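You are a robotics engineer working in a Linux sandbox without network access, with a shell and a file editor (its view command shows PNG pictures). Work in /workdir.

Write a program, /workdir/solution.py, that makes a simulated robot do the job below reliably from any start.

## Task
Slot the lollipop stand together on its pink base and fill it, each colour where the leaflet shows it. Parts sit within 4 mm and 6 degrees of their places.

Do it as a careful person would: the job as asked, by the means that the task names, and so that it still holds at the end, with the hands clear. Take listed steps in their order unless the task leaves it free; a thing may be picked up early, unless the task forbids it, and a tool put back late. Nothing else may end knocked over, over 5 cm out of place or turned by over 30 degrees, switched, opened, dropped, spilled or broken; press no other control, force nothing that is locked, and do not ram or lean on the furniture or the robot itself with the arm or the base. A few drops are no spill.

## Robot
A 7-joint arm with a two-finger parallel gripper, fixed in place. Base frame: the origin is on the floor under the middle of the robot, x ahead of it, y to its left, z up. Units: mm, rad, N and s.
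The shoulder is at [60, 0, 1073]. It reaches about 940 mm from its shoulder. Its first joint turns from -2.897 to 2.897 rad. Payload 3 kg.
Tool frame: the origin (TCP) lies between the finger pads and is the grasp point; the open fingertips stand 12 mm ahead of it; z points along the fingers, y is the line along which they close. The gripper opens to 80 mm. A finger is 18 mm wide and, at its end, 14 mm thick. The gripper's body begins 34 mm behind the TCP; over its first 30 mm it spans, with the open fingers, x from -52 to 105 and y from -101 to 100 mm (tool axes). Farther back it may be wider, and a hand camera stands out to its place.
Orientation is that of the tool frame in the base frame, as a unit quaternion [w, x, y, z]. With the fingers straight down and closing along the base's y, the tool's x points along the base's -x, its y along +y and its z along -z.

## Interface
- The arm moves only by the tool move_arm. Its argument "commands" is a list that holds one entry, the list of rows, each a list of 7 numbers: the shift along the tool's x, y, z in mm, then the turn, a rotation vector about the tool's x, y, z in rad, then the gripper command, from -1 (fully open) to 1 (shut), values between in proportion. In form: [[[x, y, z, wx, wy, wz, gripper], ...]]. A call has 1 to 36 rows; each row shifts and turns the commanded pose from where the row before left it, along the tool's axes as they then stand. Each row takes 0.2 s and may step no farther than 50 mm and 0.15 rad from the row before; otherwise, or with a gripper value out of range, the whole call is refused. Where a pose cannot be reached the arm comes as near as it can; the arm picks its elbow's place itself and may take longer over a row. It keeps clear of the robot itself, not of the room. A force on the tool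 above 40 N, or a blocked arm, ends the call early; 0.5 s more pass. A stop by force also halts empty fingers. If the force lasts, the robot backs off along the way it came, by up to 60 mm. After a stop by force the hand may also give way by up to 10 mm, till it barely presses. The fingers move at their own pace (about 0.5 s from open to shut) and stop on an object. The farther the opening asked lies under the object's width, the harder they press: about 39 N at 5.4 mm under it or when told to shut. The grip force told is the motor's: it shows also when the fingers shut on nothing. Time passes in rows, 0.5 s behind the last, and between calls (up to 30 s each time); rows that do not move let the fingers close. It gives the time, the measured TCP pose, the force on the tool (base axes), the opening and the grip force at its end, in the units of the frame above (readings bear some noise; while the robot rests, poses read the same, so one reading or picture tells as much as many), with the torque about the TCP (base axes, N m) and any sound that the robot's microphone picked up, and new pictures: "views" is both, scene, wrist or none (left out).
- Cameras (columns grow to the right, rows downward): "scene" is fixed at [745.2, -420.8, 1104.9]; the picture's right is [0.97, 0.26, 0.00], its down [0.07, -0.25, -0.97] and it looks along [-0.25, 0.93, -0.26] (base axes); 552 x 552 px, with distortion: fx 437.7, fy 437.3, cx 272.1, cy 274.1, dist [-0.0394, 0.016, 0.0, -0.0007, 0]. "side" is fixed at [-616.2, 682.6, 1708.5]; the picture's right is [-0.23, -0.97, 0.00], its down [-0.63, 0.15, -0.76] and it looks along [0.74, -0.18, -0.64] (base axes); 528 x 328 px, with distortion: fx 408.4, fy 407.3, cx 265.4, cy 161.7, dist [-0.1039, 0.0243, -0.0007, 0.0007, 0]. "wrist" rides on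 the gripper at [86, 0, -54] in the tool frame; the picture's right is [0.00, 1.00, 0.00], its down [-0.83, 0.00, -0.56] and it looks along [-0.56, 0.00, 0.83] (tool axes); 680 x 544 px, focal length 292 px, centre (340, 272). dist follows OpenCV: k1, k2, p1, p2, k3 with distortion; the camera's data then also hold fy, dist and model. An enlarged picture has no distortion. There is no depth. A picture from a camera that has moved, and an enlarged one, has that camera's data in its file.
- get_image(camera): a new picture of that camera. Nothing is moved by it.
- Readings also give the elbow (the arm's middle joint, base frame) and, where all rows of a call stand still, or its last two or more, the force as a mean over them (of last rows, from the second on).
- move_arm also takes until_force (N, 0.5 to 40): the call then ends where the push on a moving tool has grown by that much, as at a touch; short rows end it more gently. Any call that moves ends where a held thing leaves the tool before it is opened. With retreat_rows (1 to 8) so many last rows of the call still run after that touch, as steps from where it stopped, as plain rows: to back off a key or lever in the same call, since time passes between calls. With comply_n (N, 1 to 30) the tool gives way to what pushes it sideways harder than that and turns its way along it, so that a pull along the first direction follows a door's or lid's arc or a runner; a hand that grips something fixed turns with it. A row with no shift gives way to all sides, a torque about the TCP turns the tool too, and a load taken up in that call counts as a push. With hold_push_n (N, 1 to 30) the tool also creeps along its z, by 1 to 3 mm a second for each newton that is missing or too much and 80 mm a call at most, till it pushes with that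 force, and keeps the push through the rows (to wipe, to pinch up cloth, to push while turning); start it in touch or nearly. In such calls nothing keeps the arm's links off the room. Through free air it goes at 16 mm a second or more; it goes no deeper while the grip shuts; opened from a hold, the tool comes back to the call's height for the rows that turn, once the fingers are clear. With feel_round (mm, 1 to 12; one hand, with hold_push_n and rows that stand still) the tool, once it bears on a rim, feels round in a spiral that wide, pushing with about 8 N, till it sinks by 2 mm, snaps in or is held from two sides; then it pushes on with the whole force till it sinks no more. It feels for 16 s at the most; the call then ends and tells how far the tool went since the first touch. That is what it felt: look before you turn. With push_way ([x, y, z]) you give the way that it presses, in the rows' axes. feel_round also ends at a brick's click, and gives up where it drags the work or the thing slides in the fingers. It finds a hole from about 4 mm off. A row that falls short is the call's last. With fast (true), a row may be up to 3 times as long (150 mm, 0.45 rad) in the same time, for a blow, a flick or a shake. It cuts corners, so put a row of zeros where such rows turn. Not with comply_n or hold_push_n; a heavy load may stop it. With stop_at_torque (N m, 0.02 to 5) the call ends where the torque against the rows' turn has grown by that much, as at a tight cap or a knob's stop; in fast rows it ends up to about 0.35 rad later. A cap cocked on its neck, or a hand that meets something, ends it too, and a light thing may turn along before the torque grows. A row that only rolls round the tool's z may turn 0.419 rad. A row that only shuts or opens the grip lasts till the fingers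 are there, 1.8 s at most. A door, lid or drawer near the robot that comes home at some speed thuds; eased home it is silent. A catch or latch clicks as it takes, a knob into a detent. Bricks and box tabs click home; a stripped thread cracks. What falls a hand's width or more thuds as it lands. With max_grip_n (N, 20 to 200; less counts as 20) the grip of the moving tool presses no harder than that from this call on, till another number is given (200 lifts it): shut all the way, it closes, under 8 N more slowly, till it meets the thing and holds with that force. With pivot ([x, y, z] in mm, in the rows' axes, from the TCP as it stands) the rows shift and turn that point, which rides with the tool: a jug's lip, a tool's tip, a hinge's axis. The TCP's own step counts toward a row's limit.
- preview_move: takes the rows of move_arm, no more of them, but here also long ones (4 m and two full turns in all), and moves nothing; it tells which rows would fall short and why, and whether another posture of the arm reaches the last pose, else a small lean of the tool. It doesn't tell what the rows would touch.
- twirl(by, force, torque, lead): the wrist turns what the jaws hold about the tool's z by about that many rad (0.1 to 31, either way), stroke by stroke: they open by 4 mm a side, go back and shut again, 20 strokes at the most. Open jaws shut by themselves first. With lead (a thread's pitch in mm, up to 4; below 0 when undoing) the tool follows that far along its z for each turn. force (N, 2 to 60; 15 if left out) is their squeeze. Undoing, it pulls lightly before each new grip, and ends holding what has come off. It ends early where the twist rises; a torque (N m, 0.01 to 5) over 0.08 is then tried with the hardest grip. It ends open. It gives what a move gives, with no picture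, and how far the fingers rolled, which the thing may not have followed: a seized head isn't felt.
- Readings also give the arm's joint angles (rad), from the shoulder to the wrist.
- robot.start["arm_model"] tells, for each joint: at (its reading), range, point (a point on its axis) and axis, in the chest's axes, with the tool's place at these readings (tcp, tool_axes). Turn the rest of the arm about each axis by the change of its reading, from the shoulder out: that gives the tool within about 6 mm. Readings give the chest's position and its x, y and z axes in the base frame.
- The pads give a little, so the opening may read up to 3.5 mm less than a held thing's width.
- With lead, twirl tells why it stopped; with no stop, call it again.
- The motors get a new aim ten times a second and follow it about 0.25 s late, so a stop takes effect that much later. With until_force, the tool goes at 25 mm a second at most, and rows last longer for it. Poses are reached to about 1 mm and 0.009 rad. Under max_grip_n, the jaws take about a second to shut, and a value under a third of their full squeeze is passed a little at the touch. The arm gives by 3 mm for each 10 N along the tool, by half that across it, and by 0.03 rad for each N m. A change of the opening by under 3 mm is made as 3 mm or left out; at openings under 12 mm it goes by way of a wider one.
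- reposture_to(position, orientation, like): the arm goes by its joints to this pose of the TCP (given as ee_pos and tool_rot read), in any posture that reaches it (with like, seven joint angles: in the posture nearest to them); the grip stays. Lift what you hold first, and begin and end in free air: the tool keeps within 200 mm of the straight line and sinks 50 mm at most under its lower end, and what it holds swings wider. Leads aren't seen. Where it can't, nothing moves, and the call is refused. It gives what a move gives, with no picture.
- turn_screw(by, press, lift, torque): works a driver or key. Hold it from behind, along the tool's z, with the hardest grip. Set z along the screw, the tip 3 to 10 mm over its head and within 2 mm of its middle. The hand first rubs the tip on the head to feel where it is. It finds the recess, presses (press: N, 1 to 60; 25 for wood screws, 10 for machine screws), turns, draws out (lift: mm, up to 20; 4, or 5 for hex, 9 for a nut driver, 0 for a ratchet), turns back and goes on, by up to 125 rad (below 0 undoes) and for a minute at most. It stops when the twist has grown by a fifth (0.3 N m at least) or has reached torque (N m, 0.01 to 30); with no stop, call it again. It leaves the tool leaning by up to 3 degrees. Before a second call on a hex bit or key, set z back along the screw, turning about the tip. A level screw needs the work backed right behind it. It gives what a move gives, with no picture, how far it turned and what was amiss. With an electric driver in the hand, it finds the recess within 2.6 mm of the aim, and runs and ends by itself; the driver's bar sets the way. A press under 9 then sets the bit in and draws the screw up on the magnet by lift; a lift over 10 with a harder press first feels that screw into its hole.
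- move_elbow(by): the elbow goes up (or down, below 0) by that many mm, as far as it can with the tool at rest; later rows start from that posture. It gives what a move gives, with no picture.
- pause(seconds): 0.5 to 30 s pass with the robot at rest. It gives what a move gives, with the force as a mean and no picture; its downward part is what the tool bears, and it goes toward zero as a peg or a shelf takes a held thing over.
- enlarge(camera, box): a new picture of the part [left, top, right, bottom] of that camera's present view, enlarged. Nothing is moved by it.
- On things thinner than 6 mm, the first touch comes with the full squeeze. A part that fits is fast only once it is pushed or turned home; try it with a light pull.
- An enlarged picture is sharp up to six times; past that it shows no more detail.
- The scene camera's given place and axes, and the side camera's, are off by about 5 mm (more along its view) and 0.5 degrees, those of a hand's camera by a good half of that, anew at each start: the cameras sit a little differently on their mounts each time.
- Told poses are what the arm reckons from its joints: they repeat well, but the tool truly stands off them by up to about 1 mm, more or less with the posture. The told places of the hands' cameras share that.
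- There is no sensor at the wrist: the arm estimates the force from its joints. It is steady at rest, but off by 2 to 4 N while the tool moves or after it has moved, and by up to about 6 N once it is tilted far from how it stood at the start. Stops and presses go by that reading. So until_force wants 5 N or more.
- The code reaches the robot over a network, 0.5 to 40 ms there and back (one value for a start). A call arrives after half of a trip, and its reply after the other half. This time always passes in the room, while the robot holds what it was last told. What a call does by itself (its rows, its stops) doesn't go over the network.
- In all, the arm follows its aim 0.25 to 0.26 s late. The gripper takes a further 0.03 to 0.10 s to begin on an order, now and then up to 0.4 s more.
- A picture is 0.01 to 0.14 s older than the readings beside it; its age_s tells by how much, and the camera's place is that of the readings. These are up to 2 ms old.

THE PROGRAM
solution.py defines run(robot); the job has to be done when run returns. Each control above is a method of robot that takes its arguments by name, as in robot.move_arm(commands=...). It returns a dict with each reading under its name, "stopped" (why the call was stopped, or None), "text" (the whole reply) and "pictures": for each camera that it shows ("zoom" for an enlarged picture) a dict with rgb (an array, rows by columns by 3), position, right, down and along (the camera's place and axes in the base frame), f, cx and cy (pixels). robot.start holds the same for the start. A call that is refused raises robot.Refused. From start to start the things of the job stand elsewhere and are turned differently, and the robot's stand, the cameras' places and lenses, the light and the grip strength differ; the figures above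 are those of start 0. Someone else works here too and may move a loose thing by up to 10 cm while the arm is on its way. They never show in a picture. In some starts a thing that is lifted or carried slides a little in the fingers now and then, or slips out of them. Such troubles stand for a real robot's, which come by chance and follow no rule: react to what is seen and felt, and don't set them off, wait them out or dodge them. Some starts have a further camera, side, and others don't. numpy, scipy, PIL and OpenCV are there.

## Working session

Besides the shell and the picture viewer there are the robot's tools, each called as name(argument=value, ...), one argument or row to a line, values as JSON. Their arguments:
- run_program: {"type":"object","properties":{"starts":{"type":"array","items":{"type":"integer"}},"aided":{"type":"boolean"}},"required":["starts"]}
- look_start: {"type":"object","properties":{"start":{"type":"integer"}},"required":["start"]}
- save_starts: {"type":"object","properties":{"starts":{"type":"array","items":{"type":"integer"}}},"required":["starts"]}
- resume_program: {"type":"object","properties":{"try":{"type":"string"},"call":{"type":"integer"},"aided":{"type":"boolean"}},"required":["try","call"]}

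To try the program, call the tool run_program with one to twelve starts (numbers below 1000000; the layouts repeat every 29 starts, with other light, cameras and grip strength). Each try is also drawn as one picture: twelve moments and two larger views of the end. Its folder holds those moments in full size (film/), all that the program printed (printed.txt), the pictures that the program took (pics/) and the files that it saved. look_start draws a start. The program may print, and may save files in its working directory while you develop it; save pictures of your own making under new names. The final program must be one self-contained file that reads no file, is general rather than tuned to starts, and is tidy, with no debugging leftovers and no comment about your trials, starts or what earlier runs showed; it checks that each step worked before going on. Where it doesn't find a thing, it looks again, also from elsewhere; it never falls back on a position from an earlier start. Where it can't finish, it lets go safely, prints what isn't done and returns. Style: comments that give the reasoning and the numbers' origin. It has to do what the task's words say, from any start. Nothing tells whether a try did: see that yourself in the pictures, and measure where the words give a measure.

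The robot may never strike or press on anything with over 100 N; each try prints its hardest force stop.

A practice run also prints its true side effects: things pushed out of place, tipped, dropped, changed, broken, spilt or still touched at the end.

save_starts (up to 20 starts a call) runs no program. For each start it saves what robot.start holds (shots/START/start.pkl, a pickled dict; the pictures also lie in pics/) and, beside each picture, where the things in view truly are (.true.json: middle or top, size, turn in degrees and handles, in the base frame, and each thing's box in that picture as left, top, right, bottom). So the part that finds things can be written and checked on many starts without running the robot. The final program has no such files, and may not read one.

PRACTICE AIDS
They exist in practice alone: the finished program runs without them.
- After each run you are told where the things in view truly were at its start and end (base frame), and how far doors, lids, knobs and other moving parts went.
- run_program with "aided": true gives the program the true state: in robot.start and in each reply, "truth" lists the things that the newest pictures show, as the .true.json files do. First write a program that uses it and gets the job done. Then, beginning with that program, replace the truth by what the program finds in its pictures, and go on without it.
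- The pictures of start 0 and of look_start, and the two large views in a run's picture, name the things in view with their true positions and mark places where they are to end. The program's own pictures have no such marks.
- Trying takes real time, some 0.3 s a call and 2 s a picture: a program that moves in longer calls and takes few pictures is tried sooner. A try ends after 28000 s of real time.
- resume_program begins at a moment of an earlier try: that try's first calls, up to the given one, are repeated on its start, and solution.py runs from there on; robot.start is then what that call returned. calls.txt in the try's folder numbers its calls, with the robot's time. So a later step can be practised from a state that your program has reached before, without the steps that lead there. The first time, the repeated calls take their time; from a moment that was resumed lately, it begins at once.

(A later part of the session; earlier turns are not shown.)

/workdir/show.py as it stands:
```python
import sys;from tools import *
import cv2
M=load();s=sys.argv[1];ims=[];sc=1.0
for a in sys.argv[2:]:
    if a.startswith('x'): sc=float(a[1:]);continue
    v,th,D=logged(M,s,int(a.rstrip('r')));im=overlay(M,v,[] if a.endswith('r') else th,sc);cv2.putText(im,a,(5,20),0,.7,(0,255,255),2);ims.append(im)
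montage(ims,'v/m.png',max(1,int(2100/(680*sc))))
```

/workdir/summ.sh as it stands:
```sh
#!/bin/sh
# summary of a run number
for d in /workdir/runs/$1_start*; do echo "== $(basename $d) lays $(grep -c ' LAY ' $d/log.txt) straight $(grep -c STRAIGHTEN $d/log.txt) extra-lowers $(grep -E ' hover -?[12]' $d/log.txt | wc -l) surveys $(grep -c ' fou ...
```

run_program(
  starts=[4,6,7,9,10,11,12,13,14,15],
  aided=true,
)

```text
start 4: the program ran to its end; ended at 690 s after 474 calls; force stops 0; side effects: none; picture: runs/025_start4/film.png
truly, at the start (base frame, mm): stand base middle [399.0, 555.0, 752.0], turned -47.0 degrees; stepped side middle [171.0, 763.0, 833.0], turned -45.0 degrees; stepped side middle [259.0, 738.0, 833.0], turned 135.0 degrees; drilled rail middle [41.0, 733.0, 751.0], turned 145.0 degrees; drilled rail middle [193.0, 548.0, 751.0], turned 148.0 degrees; header card middle [169.0, 703.0, 792.0], turned -45.0 degrees; red lollipop middle [604.0, 455.0, 748.0], turned -160.0 degrees; yellow lollipop middle [612.0, 326.0, 793.0], turned -19.0 degrees; green lollipop middle [266.0, 405.0, 749.0], turned -38.0 degrees; green lollipop middle [615.0, 208.0, 748.0], turned 110.0 degrees; red lollipop middle [593.0, 204.0, 749.0], turned 34.0 degrees; yellow lollipop middle [335.0, 345.0, 748.0], turned -100.0 degrees; drilled block middle [544.0, 341.0, 754.0], turned -36.0 degrees
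truly, at the end (base frame, mm): stand base middle [399.0, 555.0, 752.0], turned -47.0 degrees; stepped side middle [336.0, 623.0, 837.0], turned 43.0 degrees; stepped side middle [462.0, 488.0, 837.0], turned 43.0 degrees; drilled rail middle [404.0, 560.0, 841.0], turned 133.0 degrees; drilled rail middle [368.0, 527.0, 796.0], turned 133.0 degrees; header card middle [435.0, 588.0, 934.0], turned -47.0 degrees; red lollipop middle [406.0, 562.0, 881.0], turned 135.0 degrees; yellow lollipop middle [443.0, 522.0, 881.0], turned -6.0 degrees; green lollipop middle [409.0, 488.0, 836.0], turned 60.0 degrees; green lollipop middle [368.0, 603.0, 881.0], turned 151.0 degrees; red lollipop middle [333.0, 571.0, 836.0], turned -153.0 degrees; yellow lollipop middle [370.0, 530.0, 836.0], turned 109.0 degrees; drilled block middle [543.0, 341.0, 754.0], turned -36.0 degrees; leaflet middle [762.0, 528.0, 873.0], turned -46.0 degrees
Trying again: something is in the way to the green lollipop
Trying again: the red lollipop is not where it was
t 689.9 calls 474 pics 141 cpu 85

start 6: the program ran to its end; ended at 1225 s after 701 calls; force stops 0; side effects: none; picture: runs/025_start6/film.png
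truly, at the start (base frame, mm): stand base middle [524.0, 496.0, 752.0], turned -38.0 degrees; stepped side middle [297.0, 711.0, 833.0], turned -20.0 degrees; stepped side middle [387.0, 724.0, 833.0], turned 160.0 degrees; drilled rail middle [194.0, 584.0, 751.0], turned 143.0 degrees; drilled rail middle [396.0, 430.0, 751.0], turned -49.0 degrees; header card middle [319.0, 655.0, 792.0], turned -20.0 degrees; red lollipop middle [680.0, 360.0, 748.0], turned -162.0 degrees; yellow lollipop middle [419.0, 290.0, 748.0], turned -61.0 degrees; green lollipop middle [575.0, 152.0, 748.0], turned -144.0 degrees; green lollipop middle [692.0, 69.0, 748.0], turned 128.0 degrees; red lollipop middle [538.0, 261.0, 748.0], turned -77.0 degrees; yellow lollipop middle [762.0, 422.0, 748.0], turned -123.0 degrees; drilled block middle [679.0, 255.0, 754.0], turned -45.0 degrees
truly, at the end (base frame, mm): stand base middle [524.0, 496.0, 752.0], turned -38.0 degrees; stepped side middle [440.0, 601.0, 778.0], turned 20.0 degrees; stepped side middle [382.0, 723.0, 834.0], turned 171.0 degrees; drilled rail middle [194.0, 584.0, 751.0], turned 143.0 degrees; drilled rail middle [396.0, 430.0, 751.0], turned -49.0 degrees; header card middle [329.0, 641.0, 792.0], turned -9.0 degrees; red lollipop middle [785.0, 11.0, 748.0], turned -71.0 degrees; yellow lollipop middle [419.0, 290.0, 748.0], turned -61.0 degrees; green lollipop middle [575.0, 152.0, 748.0], turned -144.0 degrees; green lollipop middle [692.0, 69.0, 748.0], turned 128.0 degrees; red lollipop middle [538.0, 261.0, 748.0], turned -77.0 degrees; yellow lollipop middle [806.0, 154.0, 748.0], turned -33.0 degrees; panel holder middle [336.0, 682.0, 753.0], turned -9.0 degrees
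Trying again: the left side does not sit right
Trying again: the side is not where it was
Trying again: the side is not where it was
Trying again: the side is not where it was
Trying again: the side is not where it was
Trying again: the side is not where it was
Trying again: the side is not where it was
Trying again: the side is not where it was
Trying again: the side is not where it was
Trying again: the side is not where it was
Not finished: the same step keeps failing. Not in place: left side, right side, front rail, back rail, header card, green lollipop in the back rail, red lollipop in the back rail, yellow lollipop in the back rail, red lollipop in the front rail, yellow lollipop in the front rail, green lollipop in the front rail.
t 1224.9 calls 701 pics 175 cpu 174

start 7: the program ran to its end; ended at 754 s after 507 calls; force stops 0; side effects: none; picture: runs/025_start7/film.png
truly, at the start (base frame, mm): stand base middle [558.0, 361.0, 752.0], turned -45.0 degrees; stepped side middle [377.0, 610.0, 833.0], turned -70.0 degrees; stepped side middle [446.0, 550.0, 833.0], turned 110.0 degrees; drilled rail middle [283.0, 435.0, 751.0], turned -54.0 degrees; drilled rail middle [441.0, 213.0, 751.0], turned 138.0 degrees; header card middle [350.0, 557.0, 792.0], turned -70.0 degrees; red lollipop middle [824.0, 206.0, 748.0], turned 140.0 degrees; yellow lollipop middle [668.0, 456.0, 748.0], turned -73.0 degrees; green lollipop middle [898.0, 138.0, 748.0], turned 100.0 degrees; green lollipop middle [450.0, 290.0, 748.0], turned -147.0 degrees; red lollipop middle [821.0, 21.0, 748.0], turned 124.0 degrees; yellow lollipop middle [560.0, 124.0, 748.0], turned 144.0 degrees; drilled block middle [714.0, 149.0, 754.0], turned -45.0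 degrees; panel holder middle [391.0, 572.0, 753.0], turned -70.0 degrees
truly, at the end (base frame, mm): stand base middle [558.0, 361.0, 752.0], turned -45.0 degrees; stepped side middle [494.0, 426.0, 837.0], turned 45.0 degrees; stepped side middle [624.0, 296.0, 837.0], turned 45.0 degrees; drilled rail middle [563.0, 366.0, 841.0], turned -45.0 degrees; drilled rail middle [530.0, 332.0, 796.0], turned -45.0 degrees; header card middle [593.0, 396.0, 934.0], turned 135.0 degrees; red lollipop middle [566.0, 368.0, 881.0], turned 170.0 degrees; yellow lollipop middle [605.0, 329.0, 881.0], turned 124.0 degrees; green lollipop middle [526.0, 408.0, 881.0], turned 134.0 degrees; green lollipop middle [571.0, 295.0, 836.0], turned -180.0 degrees; red lollipop middle [492.0, 374.0, 836.0], turned 167.0 degrees; yellow lollipop middle [532.0, 334.0, 836.0], turned 148.0 degrees; drilled block middle [714.0, 149.0, 754.0], turned -45.0 degrees; leaflet middle [946.0, 351.0, 873.0], turned -42.0 degrees
t 753.8 calls 507 pics 144 cpu 84

start 9: the program ran to its end; ended at 714 s after 464 calls; force stops 0; side effects: none; picture: runs/025_start9/film.png
truly, at the start (base frame, mm): stand base middle [508.0, 601.0, 752.0], turned 52.0 degrees; stepped side middle [215.0, 724.0, 833.0], turned -13.0 degrees; stepped side middle [303.0, 749.0, 833.0], turned 167.0 degrees; drilled rail middle [146.0, 552.0, 751.0], turned 154.0 degrees; drilled rail middle [419.0, 414.0, 751.0], turned -25.0 degrees; header card middle [244.0, 672.0, 792.0], turned -13.0 degrees; red lollipop middle [714.0, 289.0, 748.0], turned -160.0 degrees; yellow lollipop middle [805.0, 173.0, 748.0], turned -124.0 degrees; green lollipop middle [483.0, 236.0, 748.0], turned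 40.0 degrees; green lollipop middle [553.0, 428.0, 748.0], turned 28.0 degrees; red lollipop middle [620.0, 354.0, 748.0], turned 68.0 degrees; yellow lollipop middle [604.0, 99.0, 748.0], turned -80.0 degrees; panel holder middle [254.0, 715.0, 753.0], turned -13.0 degrees
truly, at the end (base frame, mm): stand base middle [508.0, 601.0, 752.0], turned 52.0 degrees; stepped side middle [450.0, 529.0, 837.0], turned 142.0 degrees; stepped side middle [564.0, 673.0, 837.0], turned 142.0 degrees; drilled rail middle [540.0, 575.0, 796.0], turned 52.0 degrees; drilled rail middle [502.0, 605.0, 841.0], turned 52.0 degrees; header card middle [469.0, 630.0, 934.0], turned -128.0 degrees; red lollipop middle [503.0, 534.0, 836.0], turned 179.0 degrees; yellow lollipop middle [537.0, 577.0, 836.0], turned 169.0 degrees; green lollipop middle [572.0, 621.0, 836.0], turned -160.0 degrees; green lollipop middle [465.0, 564.0, 881.0], turned -113.0 degrees; red lollipop middle [500.0, 608.0, 881.0], turned -147.0 degrees; yellow lollipop middle [533.0, 649.0, 881.0], turned -130.0 degrees; leaflet middle [861.0, 383.0, 873.0], turned -39.0 degrees
t 713.6 calls 464 pics 140 cpu 105

start 10: the program ran to its end; ended at 595 s after 404 calls; force stops 0; side effects: none; picture: runs/025_start10/film.png
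truly, at the start (base frame, mm): stand base middle [452.0, 605.0, 752.0], turned 46.0 degrees; stepped side middle [122.0, 717.0, 833.0], turned -48.0 degrees; stepped side middle [208.0, 687.0, 833.0], turned 132.0 degrees; drilled rail middle [-13.0, 645.0, 751.0], turned 148.0 degrees; drilled rail middle [279.0, 384.0, 751.0], turned -13.0 degrees; header card middle [116.0, 658.0, 792.0], turned -48.0 degrees; red lollipop middle [601.0, 108.0, 748.0], turned 117.0 degrees; yellow lollipop middle [457.0, 371.0, 748.0], turned -71.0 degrees; green lollipop middle [634.0, 324.0, 748.0], turned -179.0 degrees; green lollipop middle [459.0, 412.0, 748.0], turned -42.0 degrees; red lollipop middle [744.0, 222.0, 748.0], turned -175.0 degrees; yellow lollipop middle [410.0, 199.0, 748.0], turned -100.0 degrees; drilled block middle [536.0, 273.0, 754.0], turned -51.0 degrees
truly, at the end (base frame, mm): stand base middle [452.0, 605.0, 752.0], turned 46.0 degrees; stepped side middle [387.0, 540.0, 837.0], turned 136.0 degrees; stepped side middle [516.0, 671.0, 837.0], turned 136.0 degrees; drilled rail middle [447.0, 610.0, 841.0], turned -134.0 degrees; drilled rail middle [481.0, 577.0, 796.0], turned -134.0 degrees; header card middle [417.0, 639.0, 934.0], turned -134.0 degrees; red lollipop middle [440.0, 539.0, 836.0], turned -123.0 degrees; yellow lollipop middle [478.0, 578.0, 836.0], turned -114.0 degrees; green lollipop middle [406.0, 573.0, 881.0], turned -164.0 degrees; green lollipop middle [518.0, 619.0, 836.0], turned -117.0 degrees; red lollipop middle [445.0, 613.0, 881.0], turned -146.0 degrees; yellow lollipop middle [483.0, 652.0, 881.0], turned -140.0 degrees; leaflet middle [791.0, 434.0, 873.0], turned -52.0 degrees; drilled block middle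 [536.0, 273.0, 754.0], turned -51.0 degrees
t 595.2 calls 404 pics 121 cpu 67

start 11: the program ran to its end; ended at 1532 s after 939 calls; force stops 0; side effects: none; picture: runs/025_start11/film.png
truly, at the start (base frame, mm): stand base middle [452.0, 467.0, 752.0], turned -45.0 degrees; stepped side middle [210.0, 729.0, 833.0], turned -15.0 degrees; stepped side middle [298.0, 751.0, 833.0], turned 165.0 degrees; drilled rail middle [70.0, 654.0, 751.0], turned 147.0 degrees; drilled rail middle [304.0, 406.0, 751.0], turned -45.0 degrees; header card middle [237.0, 676.0, 792.0], turned -15.0 degrees; red lollipop middle [572.0, 110.0, 748.0], turned 150.0 degrees; yellow lollipop middle [397.0, 202.0, 745.0], turned 147.0 degrees; green lollipop middle [516.0, 611.0, 748.0], turned 152.0 degrees; green lollipop middle [756.0, 192.0, 748.0], turned 74.0 degrees; red lollipop middle [716.0, 326.0, 748.0], turned -136.0 degrees; yellow lollipop middle [638.0, 422.0, 748.0], turned 81.0 degrees; panel holder middle [248.0, 719.0, 753.0], turned -15.0 degrees
truly, at the end (base frame, mm): stand base middle [486.0, 547.0, 752.0], turned -44.0 degrees; stepped side middle [421.0, 612.0, 837.0], turned 46.0 degrees; stepped side middle [553.0, 483.0, 837.0], turned 46.0 degrees; drilled rail middle [491.0, 552.0, 841.0], turned 135.0 degrees; drilled rail middle [458.0, 518.0, 796.0], turned -44.0 degrees; header card middle [237.0, 676.0, 792.0], turned -15.0 degrees; red lollipop middle [572.0, 110.0, 748.0], turned 150.0 degrees; yellow lollipop middle [397.0, 202.0, 745.0], turned 147.0 degrees; green lollipop middle [219.0, 570.0, 748.0], turned -28.0 degrees; green lollipop middle [785.0, 220.0, 748.0], turned -15.0 degrees; red lollipop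 middle [643.0, 26.0, 748.0], turned -136.0 degrees; yellow lollipop middle [732.0, 76.0, 748.0], turned -53.0 degrees; panel holder middle [248.0, 719.0, 753.0], turned -15.0 degrees
Trying again: the stand is not where it was
Trying again: the card is not where it was
Trying again: the card is not where it was
Trying again: the card is not where it was
Trying again: the card is not where it was
Trying again: the card is not where it was
Trying again: the card is not where it was
Trying again: the card is not where it was
Trying again: the card is not where it was
Trying again: the card is not where it was
Trying again: the card is not where it was
Trying again: the card is not where it was
Not finished: the same step keeps failing. Not in place: header card, green lollipop in the back rail, red lollipop in the back rail, yellow lollipop in the back rail, red lollipop in the front rail, yellow lollipop in the front rail, green lollipop in the front rail.
t 1532.0 calls 939 pics 237 cpu 144

start 12: the program ran to its end; ended at 426 s after 289 calls; force stops 0; side effects: none; picture: runs/025_start12/film.png
truly, at the start (base frame, mm): stand base middle [561.0, 348.0, 752.0], turned -44.0 degrees; stepped side middle [345.0, 618.0, 833.0], turned -18.0 degrees; stepped side middle [435.0, 635.0, 833.0], turned 162.0 degrees; drilled rail middle [301.0, 446.0, 751.0], turned -64.0 degrees; drilled rail middle [593.0, 70.0, 751.0], turned 137.0 degrees; header card middle [370.0, 564.0, 792.0], turned -18.0 degrees; red lollipop middle [730.0, 229.0, 748.0], turned -152.0 degrees; yellow lollipop middle [850.0, -5.0, 748.0], turned -69.0 degrees; green lollipop middle [612.0, 150.0, 748.0], turned 12.0 degrees; green lollipop middle [807.0, 240.0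, 748.0], turned 40.0 degrees; red lollipop middle [517.0, 194.0, 748.0], turned 64.0 degrees; yellow lollipop middle [900.0, 135.0, 748.0], turned -64.0 degrees; drilled block middle [714.0, 149.0, 754.0], turned -45.0 degrees
truly, at the end (base frame, mm): stand base middle [561.0, 348.0, 752.0], turned -44.0 degrees; stepped side middle [495.0, 412.0, 837.0], turned 46.0 degrees; stepped side middle [627.0, 284.0, 837.0], turned 46.0 degrees; drilled rail middle [532.0, 318.0, 796.0], turned 136.0 degrees; drilled rail middle [566.0, 353.0, 841.0], turned 136.0 degrees; header card middle [595.0, 383.0, 934.0], turned 136.0 degrees; red lollipop middle [730.0, 229.0, 748.0], turned -152.0 degrees; yellow lollipop middle [608.0, 315.0, 881.0], turned 157.0 degrees; green lollipop middle [612.0, 150.0, 748.0], turned 12.0 degrees; green lollipop middle [527.0, 394.0, 881.0], turned 168.0 degrees; red lollipop middle [568.0, 355.0, 881.0], turned 168.0 degrees; yellow lollipop middle [900.0, 135.0, 748.0], turned -64.0 degrees; drilled block middle [714.0, 149.0, 754.0], turned -45.0 degrees; leaflet middle [941.0, 387.0, 873.0], turned -60.0 degrees
Not finished: the red lollipop cannot be reached. Not in place: red lollipop in the front rail, yellow lollipop in the front rail, green lollipop in the front rail.
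t 426.5 calls 289 pics 87 cpu 56

start 13: the program ran to its end; ended at 708 s after 482 calls; force stops 0; side effects: none; picture: runs/025_start13/film.png
truly, at the start (base frame, mm): stand base middle [357.0, 498.0, 752.0], turned 32.0 degrees; stepped side middle [169.0, 735.0, 833.0], turned -19.0 degrees; stepped side middle [259.0, 750.0, 833.0], turned 161.0 degrees; drilled rail middle [98.0, 617.0, 751.0], turned 135.0 degrees; drilled rail middle [217.0, 359.0, 751.0], turned 120.0 degrees; header card middle [192.0, 680.0, 792.0], turned -19.0 degrees; red lollipop middle [689.0, 178.0, 748.0], turned 116.0 degrees; yellow lollipop middle [594.0, 476.0, 748.0], turned -126.0 degrees; green lollipop middle [715.0, 338.0, 748.0], turned 55.0 degrees; green lollipop middle [416.0, 258.0, 748.0], turned 36.0 degrees; red lollipop middle [570.0, 374.0, 748.0], turned -154.0 degrees; yellow lollipop middle [432.0, 173.0, 748.0], turned -105.0 degrees; drilled block middle [537.0, 255.0, 754.0], turned -45.0 degrees
truly, at the end (base frame, mm): stand base middle [357.0, 498.0, 752.0], turned 32.0 degrees; stepped side middle [279.0, 450.0, 837.0], turned 122.0 degrees; stepped side middle [434.0, 548.0, 837.0], turned 122.0 degrees; drilled rail middle [353.0, 504.0, 841.0], turned 32.0 degrees; drilled rail middle [379.0, 464.0, 796.0], turned 32.0 degrees; header card middle [331.0, 539.0, 934.0], turned -148.0 degrees; red lollipop middle [330.0, 436.0, 836.0], turned -142.0 degrees; yellow lollipop middle [403.0, 536.0, 881.0], turned -127.0 degrees; green lollipop middle [305.0, 478.0, 881.0], turned -150.0 degrees; green lollipop middle [425.0, 497.0, 836.0], turned -156.0 degrees; red lollipop middle [357.0, 504.0, 881.0], turned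 -143.0 degrees; yellow lollipop middle [377.0, 467.0, 836.0], turned -132.0 degrees; drilled block middle [537.0, 255.0, 754.0], turned -45.0 degrees
Trying again: there is no clear way
Trying again: the red lollipop in the front rail does not sit right
t 707.5 calls 482 pics 145 cpu 88

start 14: the program ran to its end; ended at 857 s after 575 calls; force stops 0; side effects: none; picture: runs/025_start14/film.png
truly, at the start (base frame, mm): stand base middle [482.0, 356.0, 752.0], turned -41.0 degrees; stepped side middle [267.0, 599.0, 833.0], turned -58.0 degrees; stepped side middle [346.0, 555.0, 833.0], turned 122.0 degrees; drilled rail middle [204.0, 459.0, 751.0], turned 142.0 degrees; drilled rail middle [364.0, 220.0, 751.0], turned -53.0 degrees; header card middle [250.0, 542.0, 792.0], turned -58.0 degrees; red lollipop middle [810.0, 112.0, 748.0], turned 101.0 degrees; yellow lollipop middle [682.0, 302.0, 748.0], turned -30.0 degrees; green lollipop middle [535.0, 53.0, 748.0], turned 176.0 degrees; green lollipop middle [610.0, 56.0, 748.0], turned -140.0 degrees; red lollipop middle [757.0, 211.0, 748.0], turned 133.0 degrees; yellow lollipop middle [494.0, 146.0, 748.0], turned -42.0 degrees; panel holder middle [288.0, 565.0, 753.0], turned -58.0 degrees; drilled block middle [643.0, 148.0, 754.0], turned -45.0 degrees
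truly, at the end (base frame, mm): stand base middle [482.0, 357.0, 752.0], turned -41.0 degrees; stepped side middle [413.0, 417.0, 837.0], turned 49.0 degrees; stepped side middle [552.0, 297.0, 837.0], turned 49.0 degrees; drilled rail middle [455.0, 326.0, 796.0], turned -41.0 degrees; drilled rail middle [487.0, 362.0, 841.0], turned 139.0 degrees; header card middle [514.0, 393.0, 934.0], turned 139.0 degrees; red lollipop middle [490.0, 364.0, 881.0], turned 144.0 degrees; yellow lollipop middle [458.0, 328.0, 836.0], turned 155.0 degrees; green lollipop middle [499.0, 293.0, 836.0], turned 157.0 degrees; green lollipop middle [446.0, 402.0, 881.0], turned 150.0 degrees; red lollipop middle [415.0, 365.0, 836.0], turned 142.0 degrees; yellow lollipop middle [529.0, 322.0, 881.0], turned 130.0 degrees; drilled block middle [643.0, 148.0, 754.0], turned -45.0 degrees
Trying again: there is no clear way
Trying again: there is no clear way
t 857.2 calls 575 pics 160 cpu 88

start 15: the program ran to its end; ended at 676 s after 456 calls; force stops 0; side effects: none; picture: runs/025_start15/film.png
truly, at the start (base frame, mm): stand base middle [551.0, 403.0, 752.0], turned -47.0 degrees; stepped side middle [372.0, 684.0, 833.0], turned -38.0 degrees; stepped side middle [462.0, 669.0, 833.0], turned 142.0 degrees; drilled rail middle [249.0, 564.0, 751.0], turned -38.0 degrees; drilled rail middle [406.0, 328.0, 751.0], turned -43.0 degrees; header card middle [376.0, 625.0, 792.0], turned -38.0 degrees; red lollipop middle [624.0, 481.0, 748.0], turned 75.0 degrees; yellow lollipop middle [553.0, 195.0, 748.0], turned -143.0 degrees; green lollipop middle [901.0, 223.0, 748.0], turned 12.0 degrees; green lollipop middle [633.0, 135.0, 748.0],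 turned -56.0 degrees; red lollipop middle [791.0, 346.0, 748.0], turned 84.0 degrees; yellow lollipop middle [704.0, 78.0, 748.0], turned 88.0 degrees; panel holder middle [403.0, 659.0, 753.0], turned -38.0 degrees; drilled block middle [714.0, 219.0, 754.0], turned -45.0 degrees
truly, at the end (base frame, mm): stand base middle [551.0, 403.0, 752.0], turned -47.0 degrees; stepped side middle [489.0, 470.0, 837.0], turned 43.0 degrees; stepped side middle [615.0, 336.0, 837.0], turned 43.0 degrees; drilled rail middle [557.0, 407.0, 841.0], turned 133.0 degrees; drilled rail middle [521.0, 375.0, 796.0], turned 133.0 degrees; header card middle [587.0, 436.0, 934.0], turned 133.0 degrees; red lollipop middle [557.0, 403.0, 881.0], turned 163.0 degrees; yellow lollipop middle [523.0, 377.0, 836.0], turned 83.0 degrees; green lollipop middle [901.0, 223.0, 748.0], turned 12.0 degrees; green lollipop middle [516.0, 451.0, 881.0], turned 141.0 degrees; red lollipop middle [485.0, 418.0, 836.0], turned 114.0 degrees; yellow lollipop middle [597.0, 370.0, 881.0], turned -155.0 degrees; drilled block middle [714.0, 219.0, 754.0], turned -45.0 degrees; panel holder middle [403.0, 659.0, 753.0], turned -38.0 degrees
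Trying again: the yellow lollipop in the back rail does not sit right
Not finished: the green lollipop cannot be reached. Not in place: green lollipop in the front rail.
t 676.5 calls 456 pics 132 cpu 78
```

```bash
cd /workdir && ./summ.sh 025; grep -v '    fit ' runs/025_start6/log.txt | sed -n 12,60p | cut -c1-190
```

```text
== 025_start10 lays 1 straight 0 extra-lowers 0 surveys 1  [ste 0, ste 0, dri 0, dri 0, hea 0, red 5, yel 5, gre 5, gre 5, red 5, yel 5,]
== 025_start11 lays 4 straight 0 extra-lowers 0 surveys 53  [ste 0, ste 0, dri 0, dri 0, hea 0,]
== 025_start12 lays 3 straight 0 extra-lowers 0 surveys 1  [ste 0, ste 0, dri 0, dri 0, hea 0, yel 4, gre 5, red 5,]
== 025_start13 lays 1 straight 1 extra-lowers 0 surveys 3  [ste 0, ste 0, dri 0, dri 0, hea 0, red 5, yel 5, gre 5, gre 5, red 7, yel 5,]
== 025_start14 lays 5 straight 0 extra-lowers 0 surveys 3  [ste 0, ste 0, dri 0, dri 0, hea 0, red 5, yel 5, gre 5, gre 5, red 5, yel 5,]
== 025_start15 lays 5 straight 0 extra-lowers 0 surveys 2  [ste 0, ste 0, dri 0, dri 0, hea 0, red 6, yel 5, gre 5, red 5, yel 5,]
== 025_start4 lays 3 straight 1 extra-lowers 0 surveys 3  [ste 0, ste 0, dri 0, dri 0, hea 0, red 5, yel 6, gre 4, gre 5, red 5, yel 5,]
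== 025_start6 lays 2 straight 0 extra-lowers 0 surveys 45  [ste 3, hea 3,]
== 025_start7 lays 5 straight 0 extra-lowers 0 surveys 1  [ste 0, ste 0, dri 0, dri 0, hea 0, red 5, yel 5, gre 5, gre 5, red 5, yel 5,]
== 025_start9 lays 3 straight 0 extra-lowers 2 surveys 2  [ste 0, ste 0, dri 0, dri 0, hea 0, red 5, yel 5, gre 5, gre 5, red 5, yel 6,]
   93 c48  TAKE yellow lollipop [737.  439.9 753.4] cost 6.3 gap 40 rise 40 z [ 5.9 -0.5 -8.1] cpu 43
  114 c59     ! enlarge  {'1.85 times; it has an f, cx and cy of its own': ''} None None
  114 c59      held yellow v 21 sup 0.66 first 0.57/45 slid [-0.1 -0.7  0.4] [ 0.3  0.6 -0.6] err [ 0.8 -0.5  0.7] 82 op 26.6
  132 c68     ! enlarge  {'1.86 times; it has an f, cx and cy of its own': ''} None None
  132 c68      held yellow v 23 sup 0.71 first 0.85/2 slid [-0.2 -0.1  0.6] [ 0.1  0.2 -0.2] err [-0.2  0.3 -0.1] 81 op 26.3
  137 c70  RELEASE [-2.8  0.8  0.7]
  142 c73  laid True
  142 c73  TAKE side [297.3 710.8 745.7] cost 1.1 gap 47 rise 40 z [  0.   0. -10.] cpu 46
  162 c85      held side v 26 sup 0.90 first 0.15/38 slid [-0.1  0.7 27.2] [0.  0.1 0.1] err [0.2 0.1 0.1] 0 op 32.6
  162 c85  SEAT left side
  169 c88      held side v 27 sup 0.80 first 0.31/38 slid [ 3.7 -0.3  2.8] [ -1.4 -44.3   5.3] err [-0.7  0.4 -0.4] 44 op 32.6
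  169 c88      stand v [27] share 1.00 n 149 d [-0.1  0.1 -0.9]
  169 c88    misfit [-126.8    3.6   94.6] [-116.6    3.    87.1]
  174 c90      held side v 28 sup 0.49 first 0.49/38 slid [-0.   0.6  0.1] [0.  0.4 0. ] err [ 52.7 -33.  -36.2] 55 op 32.6
  174 c90      stand v [28] share 1.00 n 200 d [ 0.7 -0.3 -0.7]
  174 c90    misfit [ 0.8  0.7 17.8] [ 0.   0.7 18. ]
  178 c91    hover 0.0 [-0.2  0.1 17.9] [-1.   0.1 18.1] F [ 0.   0.2 -1.9]
  181 c92    lower [ 0.2 -0.3 -5.2] [-0.8 -0.3 -4.9] F [ 0.9  0.7 -0.9]
  181 c93      held side v 29 sup 0.47 first 0.47/38 slid [ 0.1 -0.5  0.2] [ 0.   0.2 -0. ] err [ 58.4 -36.5 -47.2] 64 op 32.6
  181 c93      stand v [29] share 1.00 n 193 d [ 0.7 -0.3 -0.6]
  181 c93    misfit [ 1.2  0.2 -5.3] [ 0.1  0.2 -5. ]
  184 c94  RELEASE [ 1.  -0.2 -1.4]
  189 c98      stand v [30] share 0.76 n 507 d [ 0.3 -0.1 -0.5] l[-4.  -0.  -0.1]t117
  189 c98    NOT SITTING left side
  189 c98  INSPECT
  209 c110     stand v [31, 32, 33] share 0.62 n 2270 d [ 0.1  0.3 -0.3] l[ 1.  0. -0.]t117
  209 c110   NOT SITTING left side
  209 c110 PRINT Trying again: the left side does not sit right
  209 c110 LOOK AGAIN
  229 c122     stand v [31, 32, 33, 34, 35, 36] share 0.94 n 1700 d [-0.1  0.1 -0.2]
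  229 c122 found 13 missing ['leaflet', 'card'] cpu 66
  255 c133 found 14 missing ['card'] cpu 68
  273 c144 found 14 missing ['card'] cpu 69
  293 c155 found 14 missing ['card'] cpu 69
  310 c167 found 14 missing ['card'] cpu 69
  330 c181 found 14 missing ['card'] cpu 70
  350 c193 found 14 missing ['card'] cpu 70
  350 c193 TAKE side [390.1 629.2 745.7] cost 1.0 gap 47 rise 50 z [  0.2   0.2 -10. ] cpu 75
  361 c198 PRINT Trying again: the side is not where it was
  361 c198 LOOK AGAIN
  377 c209     stand v [55, 56, 57, 58] share 0.94 n 1081 d [-0.1 -0.1 -0.2]
  377 c209 found 13 missing ['side', 'card'] cpu 79
  399 c220 found 14 missing ['card'] cpu 81
  418 c232 found 14 missing ['card'] cpu 82
  440 c244 found 14 missing ['card'] cpu 82
  457 c256 found 14 missing ['card'] cpu 82
  477 c270 found 15 missing [] cpu 83
  477 c270 TAKE side [396.  673.4 745.4] cost 1.1 gap 47 rise 50 z [  0.1   0.3 -10. ] cpu 86
  489 c276 PRINT Trying again: the side is not where it was
```

```bash
cd /workdir && python3 show.py 6 26 27 28 29 30 32 x0.8; sed -n 80,96p runs/025_start6/calls.txt | cut -c1-250
```

```text
80 157.3 s move_arm
81 157.3 s get_image
82 159.2 s move_arm
83 160.3 s move_arm
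84 162.1 s move_arm
85 162.1 s get_image
86 166.8 s move_arm
87 168.7 s move_arm
88 168.8 s get_image
89 174.4 s move_arm
90 174.4 s get_image
91 177.7 s move_arm
92 180.9 s move_arm
93 180.9 s get_image
94 184.2 s move_arm
95 185.7 s move_arm
96 186.8 s move_arm
```

View /workdir/v/m.png

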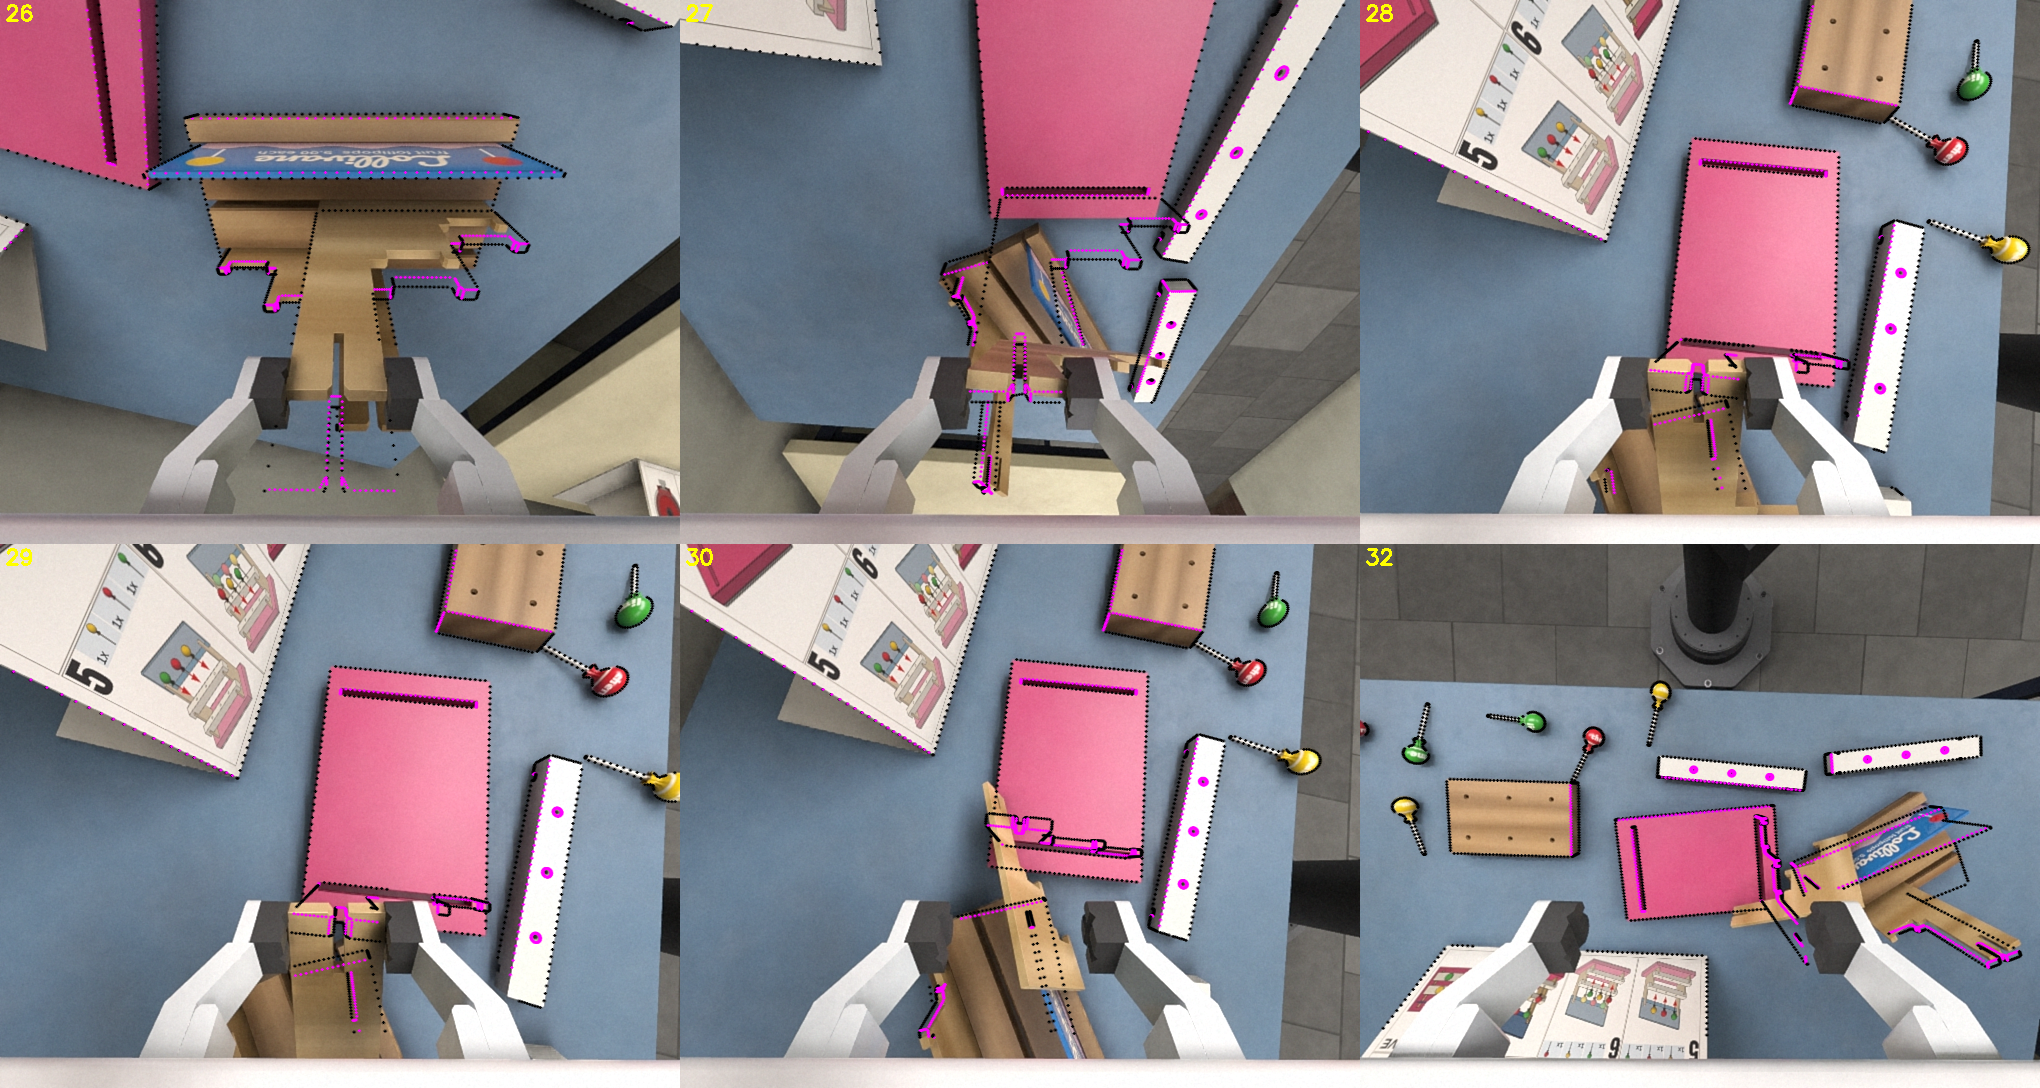

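```bash
cd /workdir && grep -n -m1 -B6 -A22 'stand is not' runs/025_start11/log.txt | grep -v 'fit [ryg][er]' | cut -c1-170; grep -n -m2 -B5 'card is not' runs/025_start11/log.txt | cut -c1-170; echo; grep -n -m1 -B3 'clear way' runs/025_start13/log.txt | cut -c1-170;  grep -n -B3 'clear way' runs/025_start14/log.txt | cut -c1-170; echo; grep -n -B12 'does not sit' runs/025_start1[35]/log.txt | grep -A1 -B1 -E 'NOT SIT' | cut -c18-190; grep -B3 -E 'PRINT Try' runs/025_start4/log.txt | cut -c1-170
```

```text
54-  224 c129     fit side 1 v [35] sup 0.93 col 1.00 n 446 d [ 0.2 -0.3  0.1] [-0.2  0.1 -0.1] err [-0.7  0.6  1.5] 0
55-  226 c131     fit side 1 v [36] sup 0.96 col 1.00 n 445 d [-0.2  0.  -0. ] [-0.1  0.  -0.1] err [-0.9  0.7  1.4] 0
56-  231 c135     held side v 37 sup 0.99 first 0.99/1 slid [ 0.3  0.3 -0.1] [ 0.  -0.2 -0. ] err [-0.1  0.1  1. ] 0 op 32.7
57-  231 c135 SEAT left side
58-  237 c140     held side v 38 sup 0.98 first 0.98/1 slid [ 0.1 -0.1 -0.2] [-0.  -0.1 -0. ] err [-0.5 -0.1  1.1] 0 op 32.7
59-  237 c140     stand v [38] share 0.28 n 116 d [-0. -0.  0.]
60:  237 c140 PRINT Trying again: the stand is not where it was
61-  244 c145     held side v 39 sup 0.97 first 0.97/1 slid [-0.1  0.3 -0. ] [ 0. -0.  0.] err [-1.  -0.2  1.4] 1 op 32.7
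62-  249 c147 RELEASE [-2.2 -0.1  2.4]
63-  254 c150 LOOK AGAIN
64-  268 c160     stand v [40, 41, 42] share 0.16 n 810 d [-0. -0.  0.]
65-  286 c171     fit base 1 v [40, 41, 42, 43, 44, 45] sup 0.04 col 0.91 n 1739 d [-1.1  1.1  0. ] [-0.  -0.   1.2] err [-35.4 -78.6   1.2] 0
66-  286 c171     stand v [40, 41, 42, 43, 44, 45] share 0.17 n 1739 d [-0. -0. -0.]
67-  286 c171     fit base 1 v [40, 41, 42, 43, 44, 45] sup 0.95 col 0.99 n 1906 d [1.6 0.1 0. ] [ 0.  -0.  -0.2] err [-0.2  0.5  1.2] 0
68-  286 c171     stand v [40, 41, 42, 43, 44, 45] share 0.95 n 1906 d [-0.  0.  0.]
69-  286 c171     fit leafle 1 v [40, 41, 42, 43, 44, 45] sup 0.90 col 1.00 n 310 d [ 0.7  0.8 -0.6] [-0.2  0.3  0.1] err
70-  286 c171     fit panel  1 v [40, 41, 42, 43, 44, 45] sup 0.90 col 0.94 n 905 d [ 0.   0.3 -0.4] [ 0.   0.  -0.1] err
71-  286 c171     fit drille 1 v [40, 41, 42, 43, 44, 45] sup 0.98 col 0.99 n 598 d [ 0.4 -0.1 -0.5] [ 0.2  0.  -0.1] err [ 0.1 -0.   0. ] 0
72-  286 c171     fit card 1 v [40, 41, 42, 43, 44, 45] sup 0.69 col 0.28 n 734 d [-0.2 -0.3  0.4] [-0.5  0.4 -0.1] err [-1.   1.   1.3] 0
73-  286 c171     fit side 1 v [40, 41, 42, 43, 44, 45] sup 0.93 col 0.98 n 2112 d [-0.   0.4  0.2] [ 0.2 -0.  -0.6] err [-0.2  0.   1.8] 0
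74-  286 c171     fit side 1 v [40, 41, 42, 43, 44, 45] sup 0.88 col 0.87 n 2014 d [-0.2  0.1 -0.4] [ 0.3 -0.3  0.3] err [-0.2  0.9  1.5] 0
75-  286 c171     fit rail 1 v [40, 41, 42, 43, 44, 45] sup 0.78 col 0.89 n 1465 d [0.1 0.1 0.3] [-0.3  0.5 -0.2] err [-0.5  0.2  1.6] 0
76-  286 c171     fit rail 1 v [40, 41, 42, 43, 44, 45] sup 0.78 col 0.88 n 1926 d [-0.3 -0.5 -0.2] [-1.2  1.1 -0. ] err [-0.8 -0.   1.1] 0
160-  457 c285 RELEASE [ 0.6 -0.1  1.1]
161-  461 c289     stand v [76] share 0.94 n 1012 d [ 0.3  1.2 -0.3] l[-0.   0.1 -0. ]t0 r[ 0.1  0.1 -0. ]t0 f[-0.2  0.6 -0. ]t0 b[0.  0.3 0.1]t0
162-  461 c289     fit rail 1 v [76] sup 1.00 col 0.91 n 226 d [-0.   0.   0.1] [ 0.3 -0.1 -0.2] err [0.5 0.7 1.1] 0
163-  461 c289 TAKE card [236.3 678.2 747.4] cost 1.0 gap 17 rise 40 z [  0.    0.1 -10. ] cpu 74
164-  476 c297     fit card 1 v [77] sup 0.73 col 0.30 n 118 d [ 1.7 -1.7  0. ] [-0.6 -0.2 -0.1] err [ 0.8 -0.   1.4] 0
165:  477 c298 PRINT Trying again: the card is not where it was
--
180-  535 c334 found 14 missing ['card'] cpu 77
181-  556 c346 found 14 missing ['card'] cpu 78
182-  574 c359 found 15 missing [] cpu 78
183-  574 c359 TAKE card [236.1 676.5 745.6] cost 1.0 gap 17 rise 50 z [ -0.   -0.1 -10. ] cpu 81
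184-  583 c363     fit card 1 v [93] sup 0.90 col 0.18 n 134 d [ 0.4 -1.   0.4] [ 0.9 -0.  -0. ] err [-0.4  0.   0.1] 0
185:  584 c364 PRINT Trying again: the card is not where it was

59-  194 c118     fit rail 1 v [33] sup 1.00 col 0.68 n 174 d [-0.2  0.1 -0.2] [0.2 0.3 0. ] err [ 0.  -1.   0.3] 0
60-  199 c122     held rail v 34 sup 1.00 first 1.00/1 slid [ 0.   0.1 -0.5] [ 0.3 -0.3  0.1] err [ 0.7 -0.6  1. ] 0 op 29.8
61-  199 c122 SEAT front rail
62:  199 c122 PRINT Trying again: there is no clear way
169-  472 c298    ! enlarge  {'1.61 times; it has an f, cx and cy of its own': ''} None None
170-  472 c298     held green  v 77 sup 0.89 first 0.95/2 slid [ 0.4  0.1 -0.5] [ 0.   0.1 -0.1] err [-0.7  0.4  1.5] 81 op 25.2
171-  472 c298 SEAT green lollipop in the back rail
172:  472 c298 PRINT Trying again: there is no clear way
--
195-  531 c335    ! enlarge  {'1.62 times; it has an f, cx and cy of its own': ''} None None
196-  531 c335     held green  v 86 sup 0.87 first 0.95/2 slid [ 0.1 -0.3 -0.3] [-0.   0.1  0.2] err [-0.2  0.3  1.6] 81 op 25.2
197-  531 c335 SEAT green lollipop in the back rail
198:  531 c335 PRINT Trying again: there is no clear way

log.txt-302-  630 c431     fit red lo 1 v [126, 127, 128] sup 0.40 col 0.85 n 122 d [1.2 1.1 0.7] [-1.7  1.6 -0.2] err [0.4 5.5 2.8] 5
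log.txt-303-  630 c431   NOT SITTING red lollipop in the front rail
log.txt:304:  630 c431 PRINT Trying again: the red lollipop in the front rail does not sit right

log.txt-211-  502 c332     fit yellow 1 v [93] sup 0.84 col 0.79 n 61 d [-3.1 -8.3 -0.7] [ 5.  -1.9 -0.1] err [-1.5 -2.7  2.6] 6
log.txt-212-  502 c332   NOT SITTING yellow lollipop in the back rail
log.txt-213-  502 c332 INSPECT

log.txt-219-  521 c345     fit yellow 1 v [94, 95, 96] sup 0.66 col 0.89 n 125 d [-0.8  0.5 -0.5] [0.  1.3 0.1] err [-0.9 -1.   1.8] 6
log.txt-220-  521 c345   NOT SITTING yellow lollipop in the back rail
log.txt:221:  521 c345 PRINT Trying again: the yellow lollipop in the back rail does not sit right
  311 c204     fit green  1 v [59] sup 0.92 col 0.93 n 72 d [-0.  -0.1  0.8] [-0.9  0.3  0.2] err [0.4 0.2 1.6] 81
  311 c204     fit green  1 v [59] sup 0.92 col 0.93 n 72 d [-0.1 -0.1  1.4] [-0.7  0.3 -0. ] err [0.4 0.2 1.4] 81
  312 c205    ! move_arm stopped in row 3: TOUCH {} [-0.3, -1.9, 0.6] 40.0
  313 c206 PRINT Trying again: something is in the way to the green lollipop
--
  509 c347     fit red lo 1 v [102] sup 0.01 col 0.73 n 74 d [-0.7 -1.5  0. ] [-0.  -0.1 -6.4] err [20.7 21.9 -0.1] 81
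  509 c347     fit red lo 1 v [102] sup 0.01 col 0.33 n 74 d [ 0.9 -4.3  1.1] [ 0.1 -1.6 -5.9] err [23.6 20.9  1.2] 81
  509 c347     fit red lo 1 v [102] sup 0.01 col 0.67 n 74 d [-3.  -2.1 -0. ] [ 0.   0.  -2.5] err [20.3 18.5 -0.2] 81
  510 c348 PRINT Trying again: the red lollipop is not where it was
```

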